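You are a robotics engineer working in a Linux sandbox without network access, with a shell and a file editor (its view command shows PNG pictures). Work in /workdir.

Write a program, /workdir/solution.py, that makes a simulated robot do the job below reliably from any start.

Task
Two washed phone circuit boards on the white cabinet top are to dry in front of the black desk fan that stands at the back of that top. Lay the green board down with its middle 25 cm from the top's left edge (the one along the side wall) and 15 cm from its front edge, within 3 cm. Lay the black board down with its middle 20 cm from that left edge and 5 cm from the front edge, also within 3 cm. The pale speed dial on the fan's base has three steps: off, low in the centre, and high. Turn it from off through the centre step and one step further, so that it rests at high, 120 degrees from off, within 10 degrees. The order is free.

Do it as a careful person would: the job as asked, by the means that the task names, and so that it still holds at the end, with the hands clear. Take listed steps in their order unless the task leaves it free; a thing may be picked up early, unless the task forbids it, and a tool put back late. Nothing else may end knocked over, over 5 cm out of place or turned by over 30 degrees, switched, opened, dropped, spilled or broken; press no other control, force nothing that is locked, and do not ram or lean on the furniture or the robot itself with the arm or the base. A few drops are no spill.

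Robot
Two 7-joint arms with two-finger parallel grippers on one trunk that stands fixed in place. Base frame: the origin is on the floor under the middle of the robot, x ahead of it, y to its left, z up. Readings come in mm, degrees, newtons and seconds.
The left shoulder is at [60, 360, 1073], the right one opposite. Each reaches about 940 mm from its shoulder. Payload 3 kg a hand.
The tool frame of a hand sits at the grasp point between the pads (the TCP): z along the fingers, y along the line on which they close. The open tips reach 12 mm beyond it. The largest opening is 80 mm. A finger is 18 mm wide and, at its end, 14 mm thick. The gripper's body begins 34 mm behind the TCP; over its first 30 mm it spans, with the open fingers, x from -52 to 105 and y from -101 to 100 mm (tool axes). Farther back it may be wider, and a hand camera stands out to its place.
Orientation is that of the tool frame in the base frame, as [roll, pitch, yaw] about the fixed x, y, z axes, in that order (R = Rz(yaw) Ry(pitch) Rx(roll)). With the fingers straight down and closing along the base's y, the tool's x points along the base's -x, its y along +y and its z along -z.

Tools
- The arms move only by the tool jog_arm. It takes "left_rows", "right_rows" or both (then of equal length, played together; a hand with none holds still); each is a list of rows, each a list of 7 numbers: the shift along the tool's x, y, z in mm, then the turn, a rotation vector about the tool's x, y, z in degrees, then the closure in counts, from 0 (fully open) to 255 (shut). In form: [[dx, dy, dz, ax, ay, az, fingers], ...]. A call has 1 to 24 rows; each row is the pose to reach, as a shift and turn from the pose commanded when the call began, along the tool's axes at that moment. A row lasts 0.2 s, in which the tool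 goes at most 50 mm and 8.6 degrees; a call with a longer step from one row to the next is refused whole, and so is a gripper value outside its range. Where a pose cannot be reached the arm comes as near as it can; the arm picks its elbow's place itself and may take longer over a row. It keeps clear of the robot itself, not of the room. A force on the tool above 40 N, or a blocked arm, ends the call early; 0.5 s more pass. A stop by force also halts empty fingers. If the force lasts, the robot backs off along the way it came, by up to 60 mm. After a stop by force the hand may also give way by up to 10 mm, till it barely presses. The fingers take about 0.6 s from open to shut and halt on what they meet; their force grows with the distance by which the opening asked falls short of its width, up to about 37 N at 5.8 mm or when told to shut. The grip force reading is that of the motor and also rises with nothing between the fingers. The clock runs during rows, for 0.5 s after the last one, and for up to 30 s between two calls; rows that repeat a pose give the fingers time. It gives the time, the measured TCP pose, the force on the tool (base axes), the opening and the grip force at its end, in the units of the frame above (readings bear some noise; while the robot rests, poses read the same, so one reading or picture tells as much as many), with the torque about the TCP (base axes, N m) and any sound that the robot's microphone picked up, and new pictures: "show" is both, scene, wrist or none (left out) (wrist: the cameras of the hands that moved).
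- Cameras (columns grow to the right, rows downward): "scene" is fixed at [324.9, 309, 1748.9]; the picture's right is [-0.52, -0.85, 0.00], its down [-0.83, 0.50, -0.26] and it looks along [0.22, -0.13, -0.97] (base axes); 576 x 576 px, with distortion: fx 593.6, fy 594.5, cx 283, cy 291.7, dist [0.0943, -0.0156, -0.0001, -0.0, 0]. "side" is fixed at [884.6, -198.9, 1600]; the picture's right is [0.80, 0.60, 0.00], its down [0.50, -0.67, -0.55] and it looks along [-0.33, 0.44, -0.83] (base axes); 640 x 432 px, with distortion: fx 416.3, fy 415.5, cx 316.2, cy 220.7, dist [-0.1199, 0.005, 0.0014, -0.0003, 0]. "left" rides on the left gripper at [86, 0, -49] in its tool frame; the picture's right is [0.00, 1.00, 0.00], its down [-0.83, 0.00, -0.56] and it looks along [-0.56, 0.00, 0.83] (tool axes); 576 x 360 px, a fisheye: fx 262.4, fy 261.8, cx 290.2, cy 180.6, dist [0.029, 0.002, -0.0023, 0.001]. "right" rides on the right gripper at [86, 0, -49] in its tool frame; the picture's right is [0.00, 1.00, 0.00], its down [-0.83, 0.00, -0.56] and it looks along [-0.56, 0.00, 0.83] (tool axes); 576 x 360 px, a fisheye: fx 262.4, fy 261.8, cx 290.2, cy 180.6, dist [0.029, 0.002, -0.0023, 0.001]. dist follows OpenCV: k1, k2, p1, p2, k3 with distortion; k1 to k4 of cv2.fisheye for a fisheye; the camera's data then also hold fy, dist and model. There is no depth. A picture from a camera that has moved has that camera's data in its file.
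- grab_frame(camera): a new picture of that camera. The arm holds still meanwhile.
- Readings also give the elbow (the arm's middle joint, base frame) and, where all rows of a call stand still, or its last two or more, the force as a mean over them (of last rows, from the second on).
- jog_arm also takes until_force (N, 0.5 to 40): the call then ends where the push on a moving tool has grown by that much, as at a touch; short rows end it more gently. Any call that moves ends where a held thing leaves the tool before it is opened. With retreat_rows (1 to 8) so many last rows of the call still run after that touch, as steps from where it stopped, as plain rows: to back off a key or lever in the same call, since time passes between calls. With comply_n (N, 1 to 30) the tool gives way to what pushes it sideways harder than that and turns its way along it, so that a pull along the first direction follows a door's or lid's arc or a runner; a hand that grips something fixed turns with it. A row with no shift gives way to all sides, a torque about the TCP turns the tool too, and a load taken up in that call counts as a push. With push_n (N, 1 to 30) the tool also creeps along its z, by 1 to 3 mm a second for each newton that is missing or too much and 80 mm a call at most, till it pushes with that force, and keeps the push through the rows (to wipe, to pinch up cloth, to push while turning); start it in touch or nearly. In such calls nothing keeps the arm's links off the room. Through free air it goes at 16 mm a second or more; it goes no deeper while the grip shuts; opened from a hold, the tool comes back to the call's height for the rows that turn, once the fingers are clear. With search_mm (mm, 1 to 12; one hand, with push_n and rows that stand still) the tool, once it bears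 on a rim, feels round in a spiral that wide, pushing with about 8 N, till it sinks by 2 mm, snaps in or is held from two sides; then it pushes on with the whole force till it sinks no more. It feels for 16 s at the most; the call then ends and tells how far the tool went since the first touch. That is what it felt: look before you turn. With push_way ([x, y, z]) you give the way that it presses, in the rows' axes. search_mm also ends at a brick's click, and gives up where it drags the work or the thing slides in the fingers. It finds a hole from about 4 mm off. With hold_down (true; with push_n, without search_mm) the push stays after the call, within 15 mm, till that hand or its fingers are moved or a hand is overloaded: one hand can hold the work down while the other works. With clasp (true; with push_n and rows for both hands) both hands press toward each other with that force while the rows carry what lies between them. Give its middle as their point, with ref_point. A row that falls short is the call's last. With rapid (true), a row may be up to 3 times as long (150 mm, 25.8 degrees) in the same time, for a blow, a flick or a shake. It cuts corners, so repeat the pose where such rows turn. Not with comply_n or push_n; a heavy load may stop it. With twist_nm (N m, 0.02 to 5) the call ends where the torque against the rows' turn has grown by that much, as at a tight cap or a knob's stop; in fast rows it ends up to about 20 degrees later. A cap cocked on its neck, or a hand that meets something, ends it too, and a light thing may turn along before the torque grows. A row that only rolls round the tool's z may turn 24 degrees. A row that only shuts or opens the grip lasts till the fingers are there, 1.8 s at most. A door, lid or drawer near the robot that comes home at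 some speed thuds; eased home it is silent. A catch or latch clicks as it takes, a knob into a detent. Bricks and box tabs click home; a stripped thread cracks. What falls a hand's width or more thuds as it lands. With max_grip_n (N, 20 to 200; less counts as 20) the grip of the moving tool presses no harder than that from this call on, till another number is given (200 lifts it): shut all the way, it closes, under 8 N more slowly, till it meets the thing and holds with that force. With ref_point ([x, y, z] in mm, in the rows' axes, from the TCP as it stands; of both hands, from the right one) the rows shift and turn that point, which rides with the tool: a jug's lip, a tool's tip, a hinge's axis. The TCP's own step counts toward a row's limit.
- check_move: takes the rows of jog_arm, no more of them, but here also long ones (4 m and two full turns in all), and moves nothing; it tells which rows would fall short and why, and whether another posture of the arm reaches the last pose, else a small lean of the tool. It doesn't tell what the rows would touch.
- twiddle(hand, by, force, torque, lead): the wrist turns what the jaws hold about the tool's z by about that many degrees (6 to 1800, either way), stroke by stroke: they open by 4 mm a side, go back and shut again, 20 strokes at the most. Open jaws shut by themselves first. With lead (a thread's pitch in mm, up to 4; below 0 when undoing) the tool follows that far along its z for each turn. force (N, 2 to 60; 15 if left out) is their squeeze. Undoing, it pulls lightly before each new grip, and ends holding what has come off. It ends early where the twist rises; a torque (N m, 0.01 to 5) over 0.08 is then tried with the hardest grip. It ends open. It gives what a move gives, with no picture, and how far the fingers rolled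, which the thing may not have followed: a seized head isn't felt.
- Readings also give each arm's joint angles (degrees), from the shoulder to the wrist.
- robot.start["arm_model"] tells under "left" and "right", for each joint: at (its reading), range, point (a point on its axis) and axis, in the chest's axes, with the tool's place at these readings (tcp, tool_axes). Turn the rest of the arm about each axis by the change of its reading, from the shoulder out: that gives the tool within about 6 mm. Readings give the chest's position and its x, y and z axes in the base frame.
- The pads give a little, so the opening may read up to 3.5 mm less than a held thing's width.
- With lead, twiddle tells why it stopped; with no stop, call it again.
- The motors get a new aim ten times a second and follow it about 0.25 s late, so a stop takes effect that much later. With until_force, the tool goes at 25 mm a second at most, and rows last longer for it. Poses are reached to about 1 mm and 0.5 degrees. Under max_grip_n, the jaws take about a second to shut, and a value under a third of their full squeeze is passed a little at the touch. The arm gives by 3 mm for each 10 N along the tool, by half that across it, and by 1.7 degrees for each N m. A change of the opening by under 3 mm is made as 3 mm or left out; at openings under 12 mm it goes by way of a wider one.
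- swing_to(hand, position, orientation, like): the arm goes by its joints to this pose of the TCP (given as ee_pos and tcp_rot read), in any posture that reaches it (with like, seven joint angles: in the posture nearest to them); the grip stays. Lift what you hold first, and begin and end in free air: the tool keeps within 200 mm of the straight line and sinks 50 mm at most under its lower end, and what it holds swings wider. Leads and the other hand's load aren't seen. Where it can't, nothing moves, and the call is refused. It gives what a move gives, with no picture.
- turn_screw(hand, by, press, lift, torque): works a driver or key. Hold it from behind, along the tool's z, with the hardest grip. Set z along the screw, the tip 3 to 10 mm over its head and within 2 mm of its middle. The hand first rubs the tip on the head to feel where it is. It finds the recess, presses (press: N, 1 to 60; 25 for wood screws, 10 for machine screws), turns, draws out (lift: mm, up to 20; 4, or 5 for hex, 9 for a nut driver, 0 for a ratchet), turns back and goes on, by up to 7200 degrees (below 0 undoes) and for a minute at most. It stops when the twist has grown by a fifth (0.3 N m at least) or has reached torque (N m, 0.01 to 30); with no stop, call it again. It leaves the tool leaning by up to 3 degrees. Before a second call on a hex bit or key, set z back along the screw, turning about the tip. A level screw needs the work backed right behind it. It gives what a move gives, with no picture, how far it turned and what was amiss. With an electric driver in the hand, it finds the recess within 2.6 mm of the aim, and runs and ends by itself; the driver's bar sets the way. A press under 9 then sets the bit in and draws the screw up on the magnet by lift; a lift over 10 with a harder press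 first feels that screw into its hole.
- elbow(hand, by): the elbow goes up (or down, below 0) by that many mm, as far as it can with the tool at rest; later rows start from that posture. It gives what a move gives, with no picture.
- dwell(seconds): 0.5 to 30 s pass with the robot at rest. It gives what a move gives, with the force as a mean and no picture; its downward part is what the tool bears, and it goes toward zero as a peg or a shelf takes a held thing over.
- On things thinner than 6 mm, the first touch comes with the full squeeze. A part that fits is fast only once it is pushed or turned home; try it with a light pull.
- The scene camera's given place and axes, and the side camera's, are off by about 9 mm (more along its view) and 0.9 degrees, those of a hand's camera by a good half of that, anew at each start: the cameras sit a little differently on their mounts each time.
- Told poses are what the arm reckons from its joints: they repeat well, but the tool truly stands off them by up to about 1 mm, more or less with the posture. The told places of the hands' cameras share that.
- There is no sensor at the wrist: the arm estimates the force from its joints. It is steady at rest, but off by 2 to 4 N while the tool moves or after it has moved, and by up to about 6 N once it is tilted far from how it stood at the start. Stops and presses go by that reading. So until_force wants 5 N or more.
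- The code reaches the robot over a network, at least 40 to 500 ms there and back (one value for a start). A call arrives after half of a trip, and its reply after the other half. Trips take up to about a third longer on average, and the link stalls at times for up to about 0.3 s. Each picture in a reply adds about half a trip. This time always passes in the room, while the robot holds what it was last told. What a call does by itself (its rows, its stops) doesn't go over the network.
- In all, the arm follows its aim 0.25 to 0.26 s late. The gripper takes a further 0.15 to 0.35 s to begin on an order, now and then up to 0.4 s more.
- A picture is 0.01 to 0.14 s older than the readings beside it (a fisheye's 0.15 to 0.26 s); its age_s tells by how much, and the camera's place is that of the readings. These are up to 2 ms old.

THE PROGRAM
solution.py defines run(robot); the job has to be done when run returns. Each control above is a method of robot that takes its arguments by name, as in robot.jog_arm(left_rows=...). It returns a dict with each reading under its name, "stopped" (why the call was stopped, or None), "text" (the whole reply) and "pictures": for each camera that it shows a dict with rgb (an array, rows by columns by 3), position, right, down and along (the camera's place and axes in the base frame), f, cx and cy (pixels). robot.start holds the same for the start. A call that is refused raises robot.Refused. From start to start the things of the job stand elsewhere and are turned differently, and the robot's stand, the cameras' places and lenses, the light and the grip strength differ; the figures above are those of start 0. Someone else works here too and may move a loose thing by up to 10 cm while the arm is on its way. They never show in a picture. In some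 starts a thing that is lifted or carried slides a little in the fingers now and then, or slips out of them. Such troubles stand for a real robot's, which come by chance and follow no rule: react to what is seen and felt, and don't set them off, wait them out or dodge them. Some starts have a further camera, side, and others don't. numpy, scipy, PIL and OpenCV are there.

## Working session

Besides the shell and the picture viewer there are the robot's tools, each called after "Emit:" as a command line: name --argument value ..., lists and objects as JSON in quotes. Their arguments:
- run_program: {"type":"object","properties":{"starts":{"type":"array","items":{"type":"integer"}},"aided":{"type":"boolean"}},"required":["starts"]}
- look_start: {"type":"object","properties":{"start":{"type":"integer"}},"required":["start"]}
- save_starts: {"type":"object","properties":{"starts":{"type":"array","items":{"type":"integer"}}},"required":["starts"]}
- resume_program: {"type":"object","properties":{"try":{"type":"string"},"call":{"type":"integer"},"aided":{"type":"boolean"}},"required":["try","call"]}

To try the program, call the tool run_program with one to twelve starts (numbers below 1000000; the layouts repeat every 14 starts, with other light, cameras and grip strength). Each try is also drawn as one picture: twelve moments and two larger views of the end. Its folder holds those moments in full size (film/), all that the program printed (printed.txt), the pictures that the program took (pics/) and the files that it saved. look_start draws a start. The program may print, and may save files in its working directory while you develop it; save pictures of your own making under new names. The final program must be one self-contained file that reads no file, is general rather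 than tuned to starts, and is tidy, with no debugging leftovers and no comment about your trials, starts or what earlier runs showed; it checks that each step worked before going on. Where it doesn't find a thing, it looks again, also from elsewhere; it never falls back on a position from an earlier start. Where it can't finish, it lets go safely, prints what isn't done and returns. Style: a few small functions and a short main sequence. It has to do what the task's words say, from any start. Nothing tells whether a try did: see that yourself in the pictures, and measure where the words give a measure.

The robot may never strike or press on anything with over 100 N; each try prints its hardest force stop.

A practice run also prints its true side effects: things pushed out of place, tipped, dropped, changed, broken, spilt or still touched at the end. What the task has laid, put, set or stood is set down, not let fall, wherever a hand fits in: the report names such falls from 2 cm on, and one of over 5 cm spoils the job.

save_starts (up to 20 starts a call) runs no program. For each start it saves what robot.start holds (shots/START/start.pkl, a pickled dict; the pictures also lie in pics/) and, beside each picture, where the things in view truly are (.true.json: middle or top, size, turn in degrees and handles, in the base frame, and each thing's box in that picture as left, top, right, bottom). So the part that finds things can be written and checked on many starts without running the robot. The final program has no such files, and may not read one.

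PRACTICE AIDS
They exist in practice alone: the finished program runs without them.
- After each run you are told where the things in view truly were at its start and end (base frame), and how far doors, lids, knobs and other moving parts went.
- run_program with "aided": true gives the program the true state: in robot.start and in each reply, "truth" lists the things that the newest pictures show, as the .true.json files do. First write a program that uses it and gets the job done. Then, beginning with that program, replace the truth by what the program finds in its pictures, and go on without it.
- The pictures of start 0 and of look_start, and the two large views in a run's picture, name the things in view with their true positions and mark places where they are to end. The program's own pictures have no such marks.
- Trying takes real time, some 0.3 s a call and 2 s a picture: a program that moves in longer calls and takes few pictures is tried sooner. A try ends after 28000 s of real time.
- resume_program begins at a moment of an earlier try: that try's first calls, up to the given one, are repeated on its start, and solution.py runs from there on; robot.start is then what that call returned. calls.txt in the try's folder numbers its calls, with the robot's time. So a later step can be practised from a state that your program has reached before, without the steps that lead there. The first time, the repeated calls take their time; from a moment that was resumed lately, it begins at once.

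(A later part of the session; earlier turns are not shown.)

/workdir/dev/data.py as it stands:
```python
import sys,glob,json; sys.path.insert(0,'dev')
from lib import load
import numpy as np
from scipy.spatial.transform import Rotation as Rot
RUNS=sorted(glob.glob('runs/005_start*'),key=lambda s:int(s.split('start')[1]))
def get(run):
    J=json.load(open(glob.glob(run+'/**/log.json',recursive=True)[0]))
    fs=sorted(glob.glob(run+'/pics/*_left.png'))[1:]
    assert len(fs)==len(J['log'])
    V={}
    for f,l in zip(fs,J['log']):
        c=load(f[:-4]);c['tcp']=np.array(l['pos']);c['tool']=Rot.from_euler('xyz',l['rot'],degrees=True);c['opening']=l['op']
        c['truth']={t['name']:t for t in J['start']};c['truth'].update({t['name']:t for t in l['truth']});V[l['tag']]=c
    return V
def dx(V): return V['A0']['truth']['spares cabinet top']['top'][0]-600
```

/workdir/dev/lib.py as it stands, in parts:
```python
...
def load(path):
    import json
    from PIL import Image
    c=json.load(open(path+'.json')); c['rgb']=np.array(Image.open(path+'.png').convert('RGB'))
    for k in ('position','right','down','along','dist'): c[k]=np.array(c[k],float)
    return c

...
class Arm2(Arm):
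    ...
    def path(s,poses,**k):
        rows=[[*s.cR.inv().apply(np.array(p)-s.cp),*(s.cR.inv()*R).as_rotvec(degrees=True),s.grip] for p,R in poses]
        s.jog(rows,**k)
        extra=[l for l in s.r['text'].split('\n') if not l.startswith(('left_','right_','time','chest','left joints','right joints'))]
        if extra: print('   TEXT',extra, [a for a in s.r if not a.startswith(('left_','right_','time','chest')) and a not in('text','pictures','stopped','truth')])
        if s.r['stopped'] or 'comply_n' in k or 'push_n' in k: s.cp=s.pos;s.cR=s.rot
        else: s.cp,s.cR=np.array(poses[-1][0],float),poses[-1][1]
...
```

View /workdir/pics/t.png

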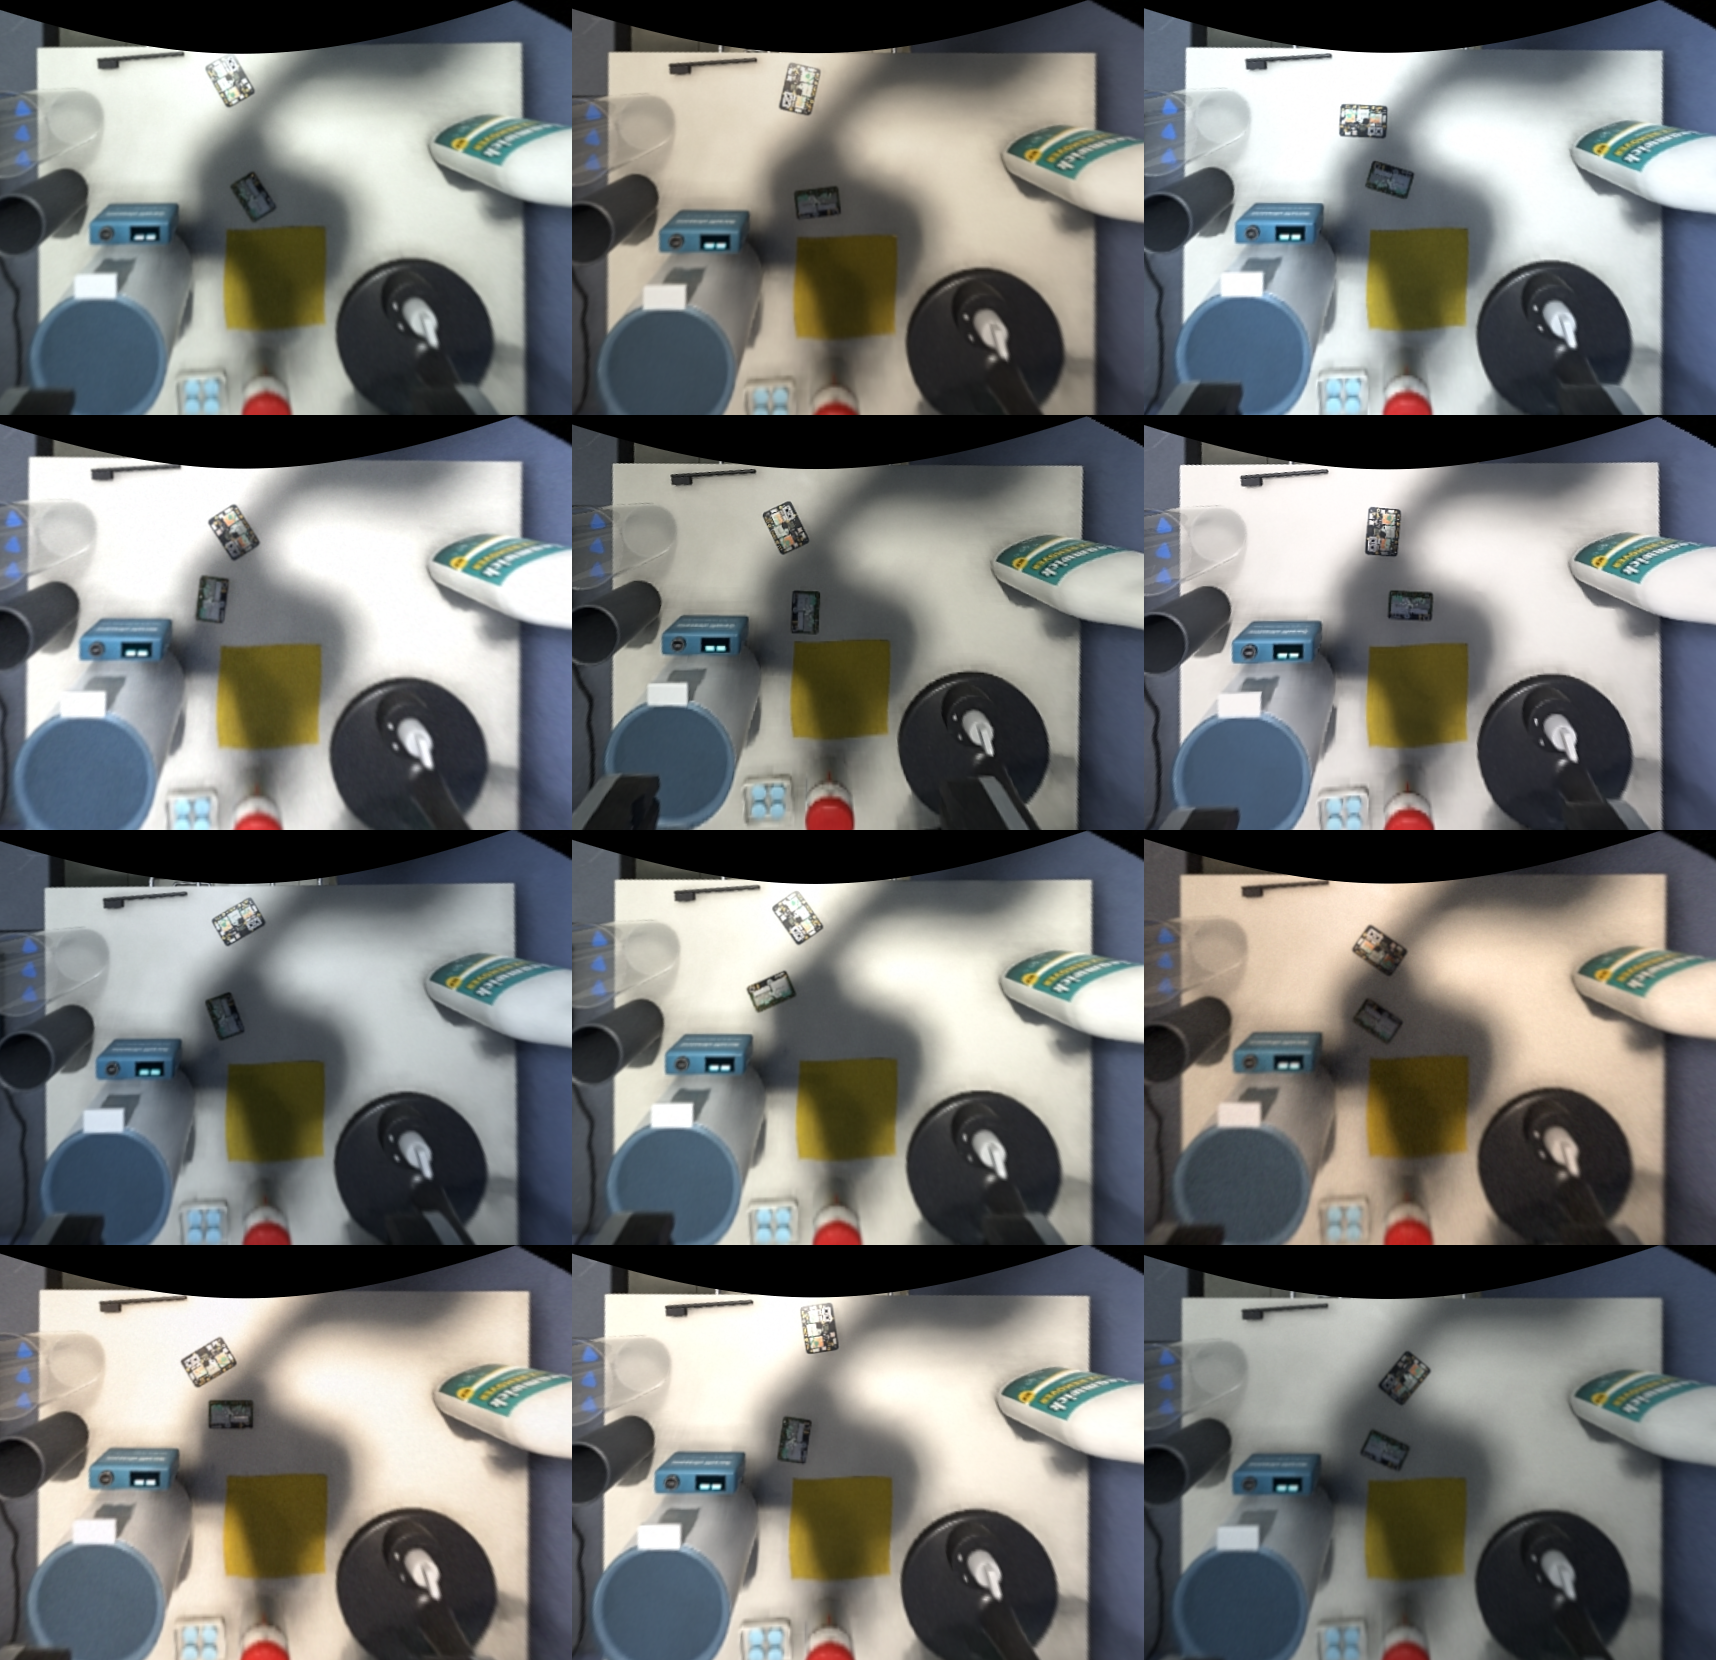

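```bash
cd /workdir; cat > dev/vis.py <<'E'
import cv2
import numpy as np
from scipy.optimize import least_squares, minimize
from scipy.spatial.transform import Rotation as Rot

UP = np.array([0.0, 0.0, 1.0])

def heading(deg):
    return np.array([np.cos(np.radians(deg)), np.sin(np.radians(deg)), 0.0])

def blur(image, sigma):
    return cv2.GaussianBlur(image, (0, 0), sigma)

class View:
    """A picture of the hand camera, with the place that it was taken from."""
    def __init__(self, picture, tool):
        self.cam, self.tool = picture, tool
        self.rgb = np.asarray(picture["rgb"], np.float32)
        self.correct(np.zeros(6))

    def correct(self, mount):
        cam = self.cam
        self.eye = cam["position"] + self.tool.apply(mount[:3])
        turn = Rot.from_rotvec(self.tool.apply(mount[3:]), degrees=True)
        self.axes = turn.apply(np.array([cam["right"], cam["down"], cam["along"]]))

    def pixels(self, points):
        q = (points - self.eye) @ self.axes.T
        r = np.hypot(q[..., 0], q[..., 1]) + 1e-9
        t = np.arctan2(r, q[..., 2])
        s = t * np.polyval([*self.cam["dist"][::-1], 1], t * t) / r
        return np.stack([self.cam["f"] * q[..., 0] * s + self.cam["cx"],
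                         self.cam["fy"] * q[..., 1] * s + self.cam["cy"]], -1)

    def ground(self, pixels, z):
        cam = self.cam
        k = np.array([[cam["f"], 0, cam["cx"]], [0, cam["fy"], cam["cy"]], [0, 0, 1]])
        flat = cv2.fisheye.undistortPoints(np.reshape(pixels, (-1, 1, 2)).astype(float), k, np.array(cam["dist"], float))[:, 0]
        rays = np.c_[flat, np.ones(len(flat))] @ self.axes
        return self.eye + rays * ((z - self.eye[2]) / rays[:, 2:])

    def sample(self, points):
        """Colours seen at a 2-D array of points, and where the camera sees them past the fingers."""
        px = self.pixels(points).astype(np.float32)
        rgb = cv2.remap(self.rgb, px, None, cv2.INTER_LINEAR, borderMode=cv2.BORDER_REPLICATE)
        u, v = px[..., 0] - self.cam["cx"], px[..., 1] - self.cam["cy"]
        seen = (px[..., 1] > 1) & (v < 72) & (np.hypot(u, v) < 275)
        return rgb, seen

def grid(x0, x1, y0, y1, z, step):
    x, y = np.meshgrid(np.arange(x0, x1, step), np.arange(y0, y1, step), indexing="ij")
    return np.stack([x, y, np.full_like(x, z, float)], -1)

def log_grey(rgb):
    return np.log(rgb.mean(-1) + 12)

def detail(rgb, seen, floor=0.012):
    """Fine structure of a picture, scaled so that its products are correlations; soft shadows drop out."""
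    grey = log_grey(rgb)
    fine = (blur(grey, 0.9) - blur(grey, 2.2)) * seen
    return fine / np.sqrt(blur(fine * fine, 3) + floor ** 2)

def stereo(views, depth=350.0, step=1.5):
    """3-D points of all edges in views that were taken side by side at one height."""
    eye = views[0].eye
    plane = grid(eye[0] - 60, eye[0] + 520, eye[1] - 500, eye[1] + 500, eye[2] - depth, step)
    first, *others = [detail(*view.sample(plane)) for view in views]
    scales = np.arange(0.6, 2.6, 0.0125)
    best, scale = np.zeros_like(first), np.ones_like(first)
    for s in scales:
        match = np.ones_like(first)
        for view, image in zip(views[1:], others):
            dx, dy = (view.eye - eye)[:2] * (s - 1) / step
            moved = cv2.warpAffine(image, np.float32([[1, 0, dy], [0, 1, dx]]), first.shape[::-1])
            match = np.minimum(match, cv2.blur(first * moved, (9, 9)))
        scale[match > best] = s
        best = np.maximum(best, match)
    good = (best > 0.4) & (np.abs(first) > 0.5)
    return eye + (plane[good] - eye) / scale[good, None]
E
cat > dev/t_st.py <<'E'
import sys,time; sys.path.insert(0,'dev')
from data import *; from vis import *
from PIL import Image
ims=[]
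for k,r in enumerate(RUNS):
    V=get(r);d=dx(V)
    vs=[View(V[t],V[t]['tool']) for t in ('A2','A1','A3')]
    t=time.time();P=stereo(vs)
    h,e=np.histogram(P[:,2],np.arange(600,1000,10));o=np.argsort(-h)[:4]
    print(r,len(P),round(time.time()-t,1),[(e[i],h[i]) for i in o])
    im=np.zeros((330,420,3),np.uint8);P=P[np.argsort(P[:,2])]
    ij=((P[:,:2]-[350+d,-250])/2).astype(int);ok=(ij>=0).all(1)&(ij<[330,420]).all(1)
    col=cv2.applyColorMap(np.clip((P[:,2]-760)/240*255,0,255).astype(np.uint8),cv2.COLORMAP_JET)[:,0,::-1].copy();col[P[:,2]<830]=(90,90,90)
    im[ij[ok,0],ij[ok,1]]=col[ok];ims.append(im)
Image.fromarray(np.vstack([np.hstack(ims[i:i+4]) for i in (0,4,8)])).save('pics/t.png')
E
python3 dev/t_st.py | sed 's/np.int64//g'
```

```text
runs/005_start0 34534 0.5 [((790), (6568)), ((800), (3550)), ((780), (3426)), ((770), (2656))]
runs/005_start1 32818 0.6 [((800), (4864)), ((780), (4655)), ((790), (4461)), ((810), (1672))]
runs/005_start2 31690 0.6 [((790), (8732)), ((780), (2975)), ((770), (2090)), ((800), (1652))]
runs/005_start4 30068 0.7 [((810), (4669)), ((800), (4263)), ((780), (2607)), ((850), (1475))]
runs/005_start6 30979 0.6 [((790), (6699)), ((780), (4143)), ((770), (2648)), ((730), (1917))]
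runs/005_start7 31690 0.6 [((790), (6346)), ((780), (4210)), ((800), (2839)), ((870), (1967))]
runs/005_start8 31302 0.6 [((780), (8095)), ((790), (2144)), ((880), (1666)), ((770), (1649))]
runs/005_start9 33801 0.5 [((790), (8119)), ((780), (4112)), ((770), (2091)), ((830), (1719))]
runs/005_start10 33699 0.6 [((790), (6280)), ((780), (5163)), ((800), (3768)), ((870), (1836))]
runs/005_start11 32449 0.6 [((790), (5820)), ((780), (5036)), ((800), (3212)), ((870), (1958))]
runs/005_start13 31738 0.6 [((790), (8265)), ((800), (2810)), ((870), (2045)), ((780), (1751))]
runs/005_start17 29687 0.5 [((780), (4286)), ((790), (4213)), ((800), (2260)), ((880), (1726))]
```

View /workdir/pics/t.png

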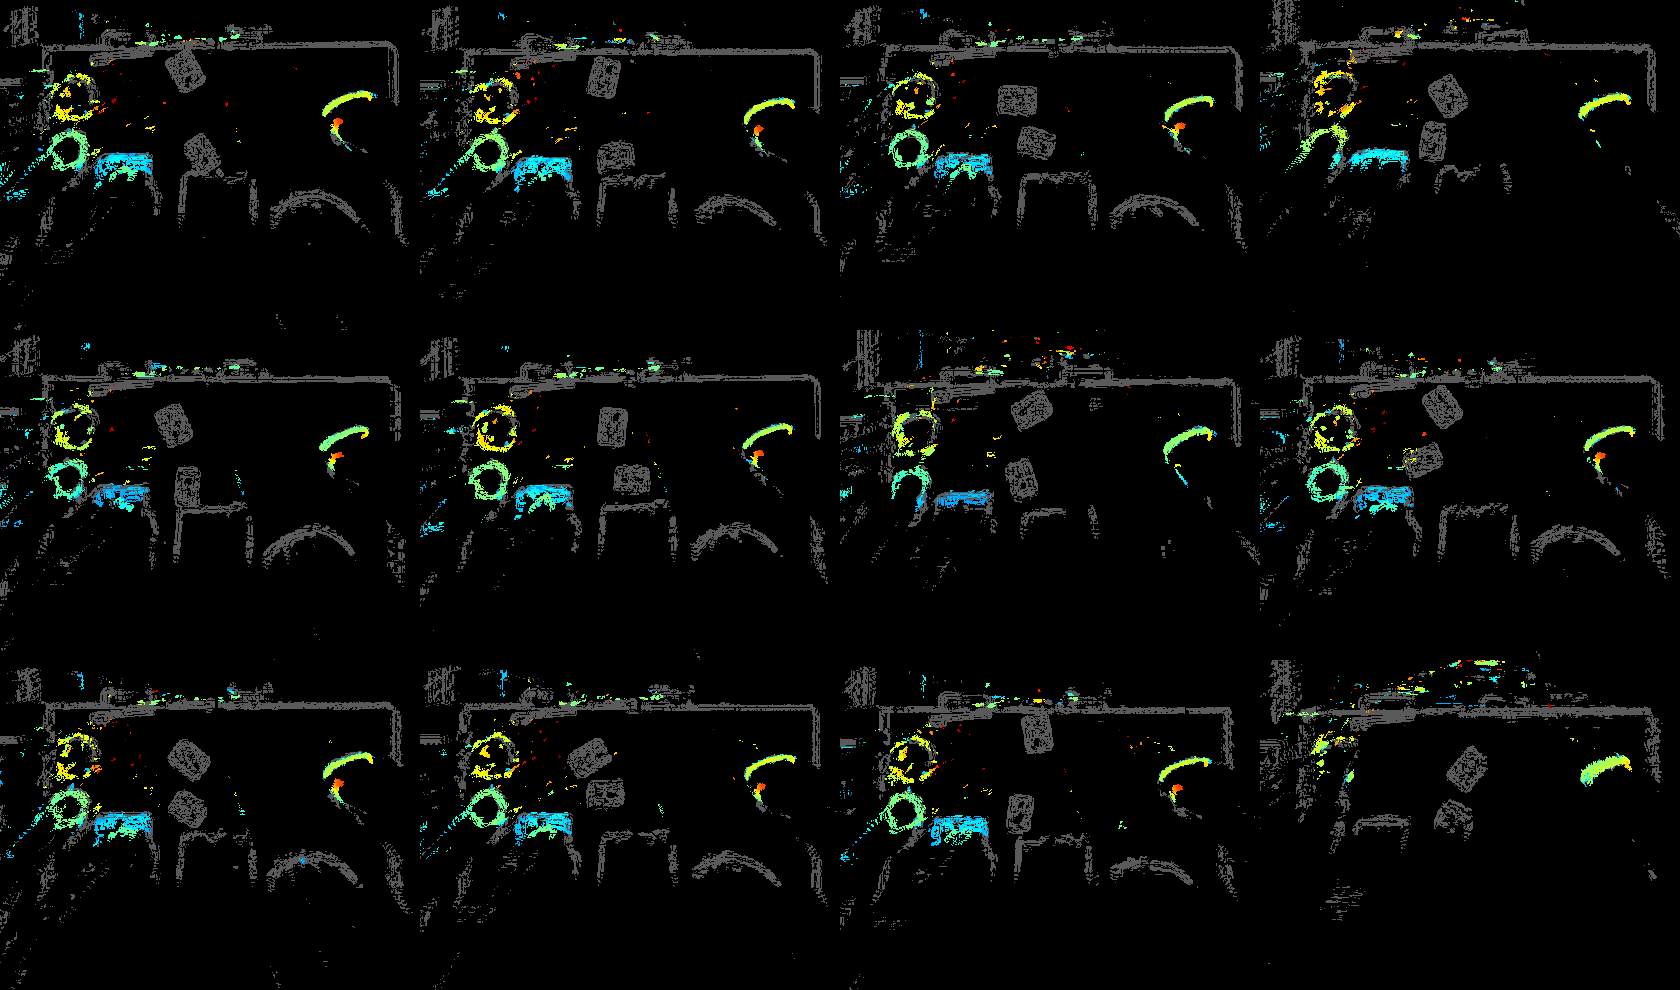

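```bash
cd /workdir; python3 - <<'E'
s=open('dev/vis.py').read()
s=s.replace("""        seen = (px[..., 1] > 1) & (v < 72) & (np.hypot(u, v) < 275)
""","""        seen = (np.abs(v) < self.rgb.shape[0] / 2 - 4) & (np.hypot(u, v) < 0.47 * self.rgb.shape[1])
""").replace(", and where the camera sees them past the fingers",", and which of them lie in the picture")
open('dev/vis.py','w').write(s)
E
cat >> dev/vis.py <<'E'

def match_patches(views, plane, half=14, reach=26):
    """Pixel pairs that show the same spot of a plane in the first view and in each other one."""
    first, *others = [detail(*view.sample(plane)) for view in views]
    edge = half + reach
    spots = cv2.goodFeaturesToTrack(first[edge:-edge, edge:-edge], 120, 0.1, 9, blockSize=11)
    pairs = []
    for view, image in zip(views[1:], others):
        here, there = [], []
        for j, i in spots[:, 0].astype(int) + edge:
            fit = cv2.matchTemplate(image[i - edge:i + edge + 1, j - edge:j + edge + 1],
                                    first[i - half:i + half + 1, j - half:j + half + 1], cv2.TM_CCORR_NORMED)
            _, best, _, (b, a) = cv2.minMaxLoc(fit[1:-1, 1:-1])
            if best > 0.6:
                near = fit[a:a + 3, b:b + 3]
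                shift = np.array([a + peak(near[:, 1]), b + peak(near[1]), reach - 1]) + 1 - reach
                here.append(plane[i, j])
                there.append(plane[i, j] + shift * (plane[1, 0, 0] - plane[0, 0, 0]))
        if here:
            pairs.append((view, views[0].pixels(np.array(here)), view.pixels(np.array(there))))
    return pairs

def peak(v):
    return float(np.clip(0.5 * (v[0] - v[2]) / min(v[0] - 2 * v[1] + v[2], -1e-6), -1, 1))

def calibrate(views, box, z):
    """How the camera sits on its mount, and the height of the flat things, so that all views agree."""
    def gaps(p):
        for view in views:
            view.correct(p[:6])
        apart = [(view.ground(there, p[6]) - views[0].ground(here, p[6]))[:, :2].ravel() for view, here, there in pairs]
        return np.concatenate(apart + [p[:6] / [10, 10, 1, 1.5, 1.5, 1.5]])
    p = np.r_[np.zeros(6), z]
    for scale in (3.0, 0.5):
        pairs = match_patches(views, grid(*box, p[6], 1.25))
        p = least_squares(gaps, p, loss="cauchy", f_scale=scale, x_scale=[1, 1, 1, .2, .2, .2, 1]).x
        g=gaps(p)
    return p[:6], p[6], [len(x[1]) for x in pairs], np.median(np.abs(g))

BOARDS = {"green": (60.0, 39.0), "black": (65.0, 44.0)}
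E
cat > dev/t_cal.py <<'E'
import sys,time,pickle; sys.path.insert(0,'dev')
from data import *; from vis import *
np.set_printoptions(precision=2,suppress=True,linewidth=200)
out={}
for k,r in enumerate(RUNS):
    V=get(r);d=dx(V)
    P=stereo([View(V[t],V[t]['tool']) for t in ('A2','A1','A3')])
    h,e=np.histogram(P[:,2],np.arange(600,1000,2));z=e[np.argmax(np.convolve(h,np.hanning(13),'same'))]+1
    vs=[View(V[t],V[t]['tool']) for t in ('B1','A2','B3','C0','C1','C2')]
    t=time.time();m,z2,n,g=calibrate(vs,(410+d,800+d,-30,330),z)
    # error of mapping the true board centre through C0 vs C2
    print(r[-7:],z,m,round(z2,1),n,round(g,2),round(time.time()-t,1));out[r]=(m,z2)
pickle.dump(out,open('dev/cal.pkl','wb'))
E
python3 dev/t_cal.py
```

```text
_start0 801 [-5.39 -0.02  0.01 -0.01 -0.04  0.62] 803.4 [39, 27, 33, 35, 38] 0.28 0.2
_start1 803 [ 6.78 -1.63  0.04 -0.26 -0.19  0.02] 805.6 [40, 27, 35, 36, 37] 0.31 0.1
_start2 795 [-1.68 -5.15 -0.01 -0.41  0.09 -0.25] 800.1 [38, 38, 35, 35, 36] 0.29 0.2
_start4 809 [-5.17  1.03  0.02 -0.45 -0.2  -0.55] 810.0 [52, 57, 50, 49, 51] 0.4 0.3
_start6 789 [ 3.73  3.9   0.02 -0.01 -0.87 -0.05] 793.7 [44, 44, 39, 34, 41] 0.37 0.2
_start7 799 [-3.13 -6.62 -0.04 -0.99  0.17  0.32] 801.2 [38, 35, 34, 37, 35] 0.45 0.2
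_start8 787 [ 8.23 -1.11  0.   -0.1  -0.17  0.29] 793.3 [37, 27, 30, 31, 37] 0.26 0.2
_start9 793 [ 0.39 -4.99  0.03 -0.25 -0.08  0.08] 798.4 [39, 29, 37, 36, 38] 0.32 0.2
start10 801 [-2.95 -1.63 -0.01 -0.13 -0.55 -0.31] 803.6 [35, 33, 32, 26, 32] 0.25 0.2
start11 801 [-3.18 -2.56  0.02  0.25 -0.19 -0.7 ] 804.8 [46, 47, 37, 41, 49] 0.57 0.2
start13 799 [ 0.87  2.62  0.02 -0.34  0.13  0.03] 804.7 [39, 28, 31, 34, 35] 0.3 0.2
start17 799 [ 5.6   1.05  0.01 -0.23 -0.25  0.3 ] 800.3 [54, 52, 48, 46, 50] 0.5 0.3
```

```bash
cd /workdir; cat >> dev/vis.py <<'E'

def outline(x, y, deg, length, width):
    """Points on the four sides of a rectangle and their outward normals."""
    t, one = np.linspace(-0.4, 0.4, 14), np.full(14, 0.5)
    unit = np.array([[t, one], [t, -one], [one, t], [-one, t]]).transpose(0, 2, 1)
    axes = np.array([heading(deg)[:2], heading(deg + 90)[:2]])
    return [x, y] + unit * [length, width] @ axes, np.trunc(2 * unit) @ axes

def find_boards(view, box, z):
    plane = grid(*box, z, 1.0)
    rgb, seen = view.sample(plane)
    slope = np.stack(np.gradient(blur(log_grey(rgb), 1.1)), -1) * seen[..., None]
    steep = np.linalg.norm(slope, axis=-1, keepdims=True)
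    way, soft = slope / np.hypot(steep, 0.025), slope / np.hypot(steep, 0.25)
    size = np.mean(list(BOARDS.values()), 0)
    votes = []
    for deg in range(0, 180, 4):
        points, normals = outline(40, 40, deg, *size)
        kernel = np.zeros((81, 81, 2), np.float32)
        kernel[tuple(np.rint(points).astype(int).T)] = normals.transpose(1, 0, 2) / 56
        votes.append(sum(cv2.filter2D(way[..., k], -1, kernel[..., k], borderType=cv2.BORDER_CONSTANT) for k in (0, 1)))
    score, turn = np.max(votes, 0), 4 * np.argmax(votes, 0)

    def sides(p, field):
        points, normals = outline(*p)
        at = [map_coordinates(field[..., k], points.transpose(2, 0, 1), order=1) for k in (0, 1)]
        return (np.stack(at, -1) * normals).sum(-1).mean(1)

    found = []
    while score.max() > 0.5 and len(found) < 8:
        i, j = np.unravel_index(score.argmax(), score.shape)
        start = np.array([i, j, turn[i, j], *size], float);s0=score.max()
        cv2.circle(score, (int(j), int(i)), 30, 0, -1)
        p = minimize(lambda p: -sides(p, soft).mean(), start, method="Nelder-Mead",
                     options=dict(initial_simplex=start + np.r_[np.zeros((1, 5)), np.diag([1, 1, 2, 2, 2])], xatol=0.05, fatol=1e-4)).x
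        inside = grid(-0.5, 0.5, -0.5, 0.5, 0, 0.025)[..., :2] * p[3:] @ np.array([heading(p[2])[:2], heading(p[2] + 90)[:2]]) + p[:2]
        found.append(dict(xy=plane[0, 0, :2] + p[:2], deg=p[2], size=p[3:], edge=sides(p, way), s0=s0,
                          patch=cv2.remap(rgb, inside[..., ::-1].astype(np.float32), None, cv2.INTER_LINEAR),
                          white=cv2.remap(rgb, outline(*p[:3],*(p[3:]+12))[0][..., ::-1].astype(np.float32), None, cv2.INTER_LINEAR)))
    return found
E
sed -i 's/^from scipy.optimize/from scipy.ndimage import map_coordinates\nfrom scipy.optimize/' dev/vis.py
cat > dev/t_b.py <<'E'
import sys,time,pickle; sys.path.insert(0,'dev')
from data import *; from vis import *
np.set_printoptions(precision=2,suppress=True,linewidth=200)
cal=pickle.load(open('dev/cal.pkl','rb'));rows=[]
for k,r in enumerate(RUNS):
    V=get(r);d=dx(V);m,z=cal[r]
    for tag in ('A2','B1','B2','C0','C1','C2','G0','Hg','Hb','Lb','Ub'):
        v=View(V[tag],V[tag]['tool']);v.correct(m);t=time.time()
        F=find_boards(v,(430+d,820+d,-150,530),z-1);t=time.time()-t
        T={n:V[tag]['truth']['water-damaged %s board'%n] for n in BOARDS};hit=set()
        for f in F:
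            n=min(T,key=lambda n:np.hypot(*(f['xy']-T[n]['centre'][:2])));e=f['xy']-T[n]['centre'][:2]
            f.update(run=r,tag=tag,name=n if np.hypot(*e)<8 else None,err=e,derr=(f['deg']-T[n]['yaw']+90)%180-90);rows.append(f);hit.add(f['name'])
        for n in T:
            if n not in hit: rows.append(dict(run=r,tag=tag,name='miss '+n))
print(t)
pickle.dump(rows,open('dev/rows.pkl','wb'))
for tag in ('A2','B1','B2','C0','C1','C2','G0','Hg','Hb','Lb','Ub'):
    for n in BOARDS:
        R=[f for f in rows if f['tag']==tag and f['name']==n]
        if not R: continue
        S=np.array([f['size'] for f in R])
        print(tag,n,len(R),'err',np.abs([f['err'] for f in R]).max(0),'deg %.1f'%np.abs([f['derr'] for f in R]).max(),'size',S.min(0),S.max(0),'edge %.2f s0 %.2f'%(min(f['edge'].min() for f in R),min(f['s0'] for f in R)))
Fp=sorted([f for f in rows if f['name'] is None],key=lambda f:-f['edge'].min());print(len(Fp))
for f in Fp[:8]: print(f['run'][-7:],f['tag'],f['xy'],f['size'],f['edge'],round(f['s0'],2))
E
python3 dev/t_b.py
```

```text
1.3423850536346436
A2 green 12 err [1.97 1.22] deg 1.0 size [61.45 38.11] [62.47 40.23] edge 0.89 s0 0.96
A2 black 6 err [3.2 3. ] deg 0.9 size [58.24 38.16] [66.58 46.14] edge 0.03 s0 0.60
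B1 green 12 err [1.67 1.9 ] deg 0.9 size [61.43 39.01] [62.32 40.23] edge 0.95 s0 0.97
B1 black 7 err [4.67 4.05] deg 0.7 size [61.41 37.76] [62.4  39.12] edge 0.10 s0 0.54
B2 green 12 err [2.64 2.29] deg 0.6 size [61.14 38.94] [62.13 40.21] edge 0.94 s0 0.97
B2 black 3 err [6.29 4.81] deg 0.8 size [61.43 37.94] [61.59 41.45] edge 0.00 s0 0.51
C0 green 12 err [1.65 2.32] deg 0.7 size [61.11 39.12] [62.2  40.09] edge 0.97 s0 0.98
C0 black 6 err [4.52 4.58] deg 1.2 size [55.86 37.84] [62.15 45.91] edge -0.01 s0 0.57
C1 green 12 err [2.43 1.58] deg 0.6 size [61.71 39.59] [63.55 40.53] edge 0.84 s0 0.96
C1 black 2 err [2.49 2.67] deg 1.0 size [61.58 38.94] [61.62 39.22] edge 0.16 s0 0.59
C2 green 12 err [1.65 1.97] deg 0.8 size [61.74 39.5 ] [62.54 40.6 ] edge 0.95 s0 0.98
C2 black 11 err [5.65 3.81] deg 1.2 size [57.91 38.31] [68.22 46.61] edge -0.24 s0 0.53
G0 green 12 err [3.22 2.  ] deg 0.6 size [60.77 38.79] [62.39 40.03] edge 0.97 s0 0.98
G0 black 8 err [4.3  3.95] deg 0.8 size [59.75 38.42] [67.17 46.48] edge -0.09 s0 0.58
Hg green 12 err [3.33 1.66] deg 0.6 size [61.95 40.13] [63.04 41.08] edge 0.93 s0 0.97
Hg black 6 err [3.31 3.01] deg 1.1 size [61.64 40.3 ] [67.19 45.59] edge 0.13 s0 0.59
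Hb green 12 err [2.8  2.26] deg 0.9 size [61.37 39.54] [63.51 41.04] edge 0.52 s0 0.86
Hb black 4 err [2.67 3.12] deg 1.4 size [61.81 39.09] [62.57 42.02] edge 0.13 s0 0.63
Lb green 5 err [4.22 2.77] deg 2.3 size [61.45 39.96] [65.55 42.79] edge 0.24 s0 0.65
Lb black 9 err [4.28 6.05] deg 16.4 size [57.2 37. ] [64.47 42.75] edge 0.14 s0 0.54
Ub green 12 err [2.5  1.66] deg 0.6 size [61.75 39.36] [63.28 41.75] edge 0.46 s0 0.82
Ub black 6 err [4.03 3.74] deg 0.7 size [62.34 38.92] [63.29 41.79] edge 0.15 s0 0.62
826
_start0 Hg [720.16 -20.48] [49.18 25.69] [1.   0.99 0.99 0.99] 0.62
_start1 Hg [695.  -78.3] [51.41 26.01] [1.   0.98 0.98 0.98] 0.61
_start2 Ub [735.   -52.26] [49.48 26.  ] [1.   0.98 0.98 0.98] 0.61
_start2 Hb [732.98 -53.19] [48.4  25.99] [1.   0.97 0.96 0.96] 0.6
start17 B2 [750.68 146.72] [60.78  7.47] [0.99 0.92 0.95 0.95] 0.5
start13 B2 [652.25 130.71] [61.02  9.17] [0.92 0.94 0.97 0.93] 0.51
_start0 Hg [781.01 384.64] [64.77 30.55] [0.99 0.91 0.91 0.92] 0.69
_start9 C0 [771.5   1.5] [59.   31.02] [0.86 0.99 0.94 0.98] 0.78
```

```bash
cd /workdir; ls dev runs; cat dev/vis.py
```

```text
dev:
cal.pkl
data.py
e1.py
e2.py
e3.py
e4.py
fit_fan.py
kin.py
lib.py
mont.py
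rows.pkl
t_b.py
t_cal.py
t_st.py
vis.py

runs:
002_start5
003_start5
004_start3
005_start0
005_start1
005_start10
005_start11
005_start13
005_start17
005_start2
005_start4
005_start6
005_start7
005_start8
005_start9
import cv2
import numpy as np
from scipy.ndimage import map_coordinates
from scipy.optimize import least_squares, minimize
from scipy.spatial.transform import Rotation as Rot

UP = np.array([0.0, 0.0, 1.0])

def heading(deg):
    return np.array([np.cos(np.radians(deg)), np.sin(np.radians(deg)), 0.0])

def blur(image, sigma):
    return cv2.GaussianBlur(image, (0, 0), sigma)

class View:
    """A picture of the hand camera, with the place that it was taken from."""
    def __init__(self, picture, tool):
        self.cam, self.tool = picture, tool
        self.rgb = np.asarray(picture["rgb"], np.float32)
        self.correct(np.zeros(6))

    def correct(self, mount):
        cam = self.cam
        self.eye = cam["position"] + self.tool.apply(mount[:3])
        turn = Rot.from_rotvec(self.tool.apply(mount[3:]), degrees=True)
        self.axes = turn.apply(np.array([cam["right"], cam["down"], cam["along"]]))

    def pixels(self, points):
        q = (points - self.eye) @ self.axes.T
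        r = np.hypot(q[..., 0], q[..., 1]) + 1e-9
        t = np.arctan2(r, q[..., 2])
        s = t * np.polyval([*self.cam["dist"][::-1], 1], t * t) / r
        return np.stack([self.cam["f"] * q[..., 0] * s + self.cam["cx"],
                         self.cam["fy"] * q[..., 1] * s + self.cam["cy"]], -1)

    def ground(self, pixels, z):
        cam = self.cam
        k = np.array([[cam["f"], 0, cam["cx"]], [0, cam["fy"], cam["cy"]], [0, 0, 1]])
        flat = cv2.fisheye.undistortPoints(np.reshape(pixels, (-1, 1, 2)).astype(float), k, np.array(cam["dist"], float))[:, 0]
        rays = np.c_[flat, np.ones(len(flat))] @ self.axes
        return self.eye + rays * ((z - self.eye[2]) / rays[:, 2:])

    def sample(self, points):
        """Colours seen at a 2-D array of points, and which of them lie in the picture."""
        px = self.pixels(points).astype(np.float32)
        rgb = cv2.remap(self.rgb, px, None, cv2.INTER_LINEAR, borderMode=cv2.BORDER_REPLICATE)
        u, v = px[..., 0] - self.cam["cx"], px[..., 1] - self.cam["cy"]
        seen = (np.abs(v) < self.rgb.shape[0] / 2 - 4) & (np.hypot(u, v) < 0.47 * self.rgb.shape[1])
        return rgb, seen

def grid(x0, x1, y0, y1, z, step):
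    x, y = np.meshgrid(np.arange(x0, x1, step), np.arange(y0, y1, step), indexing="ij")
    return np.stack([x, y, np.full_like(x, z, float)], -1)

def log_grey(rgb):
    return np.log(rgb.mean(-1) + 12)

def detail(rgb, seen, floor=0.012):
    """Fine structure of a picture, scaled so that its products are correlations; soft shadows drop out."""
    grey = log_grey(rgb)
    fine = (blur(grey, 0.9) - blur(grey, 2.2)) * seen
    return fine / np.sqrt(blur(fine * fine, 3) + floor ** 2)

def stereo(views, depth=350.0, step=1.5):
    """3-D points of all edges in views that were taken side by side at one height."""
    eye = views[0].eye
    plane = grid(eye[0] - 60, eye[0] + 520, eye[1] - 500, eye[1] + 500, eye[2] - depth, step)
    first, *others = [detail(*view.sample(plane)) for view in views]
    scales = np.arange(0.6, 2.6, 0.0125)
    best, scale = np.zeros_like(first), np.ones_like(first)
    for s in scales:
        match = np.ones_like(first)
        for view, image in zip(views[1:], others):
            dx, dy = (view.eye - eye)[:2] * (s - 1) / step
            moved = cv2.warpAffine(image, np.float32([[1, 0, dy], [0, 1, dx]]), first.shape[::-1])
            match = np.minimum(match, cv2.blur(first * moved, (9, 9)))
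        scale[match > best] = s
        best = np.maximum(best, match)
    good = (best > 0.4) & (np.abs(first) > 0.5)
    return eye + (plane[good] - eye) / scale[good, None]

def match_patches(views, plane, half=14, reach=26):
    """Pixel pairs that show the same spot of a plane in the first view and in each other one."""
    first, *others = [detail(*view.sample(plane)) for view in views]
    edge = half + reach
    spots = cv2.goodFeaturesToTrack(first[edge:-edge, edge:-edge], 120, 0.1, 9, blockSize=11)
    pairs = []
    for view, image in zip(views[1:], others):
        here, there = [], []
        for j, i in spots[:, 0].astype(int) + edge:
            fit = cv2.matchTemplate(image[i - edge:i + edge + 1, j - edge:j + edge + 1],
                                    first[i - half:i + half + 1, j - half:j + half + 1], cv2.TM_CCORR_NORMED)
            _, best, _, (b, a) = cv2.minMaxLoc(fit[1:-1, 1:-1])
            if best > 0.6:
                near = fit[a:a + 3, b:b + 3]
                shift = np.array([a + peak(near[:, 1]), b + peak(near[1]), reach - 1]) + 1 - reach
                here.append(plane[i, j])
                there.append(plane[i, j] + shift * (plane[1, 0, 0] - plane[0, 0, 0]))
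        if here:
            pairs.append((view, views[0].pixels(np.array(here)), view.pixels(np.array(there))))
    return pairs

def peak(v):
    return float(np.clip(0.5 * (v[0] - v[2]) / min(v[0] - 2 * v[1] + v[2], -1e-6), -1, 1))

def calibrate(views, box, z):
    """How the camera sits on its mount, and the height of the flat things, so that all views agree."""
    def gaps(p):
        for view in views:
            view.correct(p[:6])
        apart = [(view.ground(there, p[6]) - views[0].ground(here, p[6]))[:, :2].ravel() for view, here, there in pairs]
        return np.concatenate(apart + [p[:6] / [10, 10, 1, 1.5, 1.5, 1.5]])
    p = np.r_[np.zeros(6), z]
    for scale in (3.0, 0.5):
        pairs = match_patches(views, grid(*box, p[6], 1.25))
        p = least_squares(gaps, p, loss="cauchy", f_scale=scale, x_scale=[1, 1, 1, .2, .2, .2, 1]).x
        g=gaps(p)
    return p[:6], p[6], [len(x[1]) for x in pairs], np.median(np.abs(g))

BOARDS = {"green": (60.0, 39.0), "black": (65.0, 44.0)}

def outline(x, y, deg, length, width):
    """Points on the four sides of a rectangle and their outward normals."""
    t, one = np.linspace(-0.4, 0.4, 14), np.full(14, 0.5)
    unit = np.array([[t, one], [t, -one], [one, t], [-one, t]]).transpose(0, 2, 1)
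    axes = np.array([heading(deg)[:2], heading(deg + 90)[:2]])
    return [x, y] + unit * [length, width] @ axes, np.trunc(2 * unit) @ axes

def find_boards(view, box, z):
    plane = grid(*box, z, 1.0)
    rgb, seen = view.sample(plane)
    slope = np.stack(np.gradient(blur(log_grey(rgb), 1.1)), -1) * seen[..., None]
    steep = np.linalg.norm(slope, axis=-1, keepdims=True)
    way, soft = slope / np.hypot(steep, 0.025), slope / np.hypot(steep, 0.25)
    size = np.mean(list(BOARDS.values()), 0)
    votes = []
    for deg in range(0, 180, 4):
        points, normals = outline(40, 40, deg, *size)
        kernel = np.zeros((81, 81, 2), np.float32)
        kernel[tuple(np.rint(points).astype(int).T)] = normals.transpose(1, 0, 2) / 56
        votes.append(sum(cv2.filter2D(way[..., k], -1, kernel[..., k], borderType=cv2.BORDER_CONSTANT) for k in (0, 1)))
    score, turn = np.max(votes, 0), 4 * np.argmax(votes, 0)

    def sides(p, field):
        points, normals = outline(*p)
        at = [map_coordinates(field[..., k], points.transpose(2, 0, 1), order=1) for k in (0, 1)]
        return (np.stack(at, -1) * normals).sum(-1).mean(1)

    found = []
    while score.max() > 0.5 and len(found) < 8:
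        i, j = np.unravel_index(score.argmax(), score.shape)
        start = np.array([i, j, turn[i, j], *size], float);s0=score.max()
        cv2.circle(score, (int(j), int(i)), 30, 0, -1)
        p = minimize(lambda p: -sides(p, soft).mean(), start, method="Nelder-Mead",
                     options=dict(initial_simplex=start + np.r_[np.zeros((1, 5)), np.diag([1, 1, 2, 2, 2])], xatol=0.05, fatol=1e-4)).x
        inside = grid(-0.5, 0.5, -0.5, 0.5, 0, 0.025)[..., :2] * p[3:] @ np.array([heading(p[2])[:2], heading(p[2] + 90)[:2]]) + p[:2]
        found.append(dict(xy=plane[0, 0, :2] + p[:2], deg=p[2], size=p[3:], edge=sides(p, way), s0=s0,
                          patch=cv2.remap(rgb, inside[..., ::-1].astype(np.float32), None, cv2.INTER_LINEAR),
                          white=cv2.remap(rgb, outline(*p[:3],*(p[3:]+12))[0][..., ::-1].astype(np.float32), None, cv2.INTER_LINEAR)))
    return found
```

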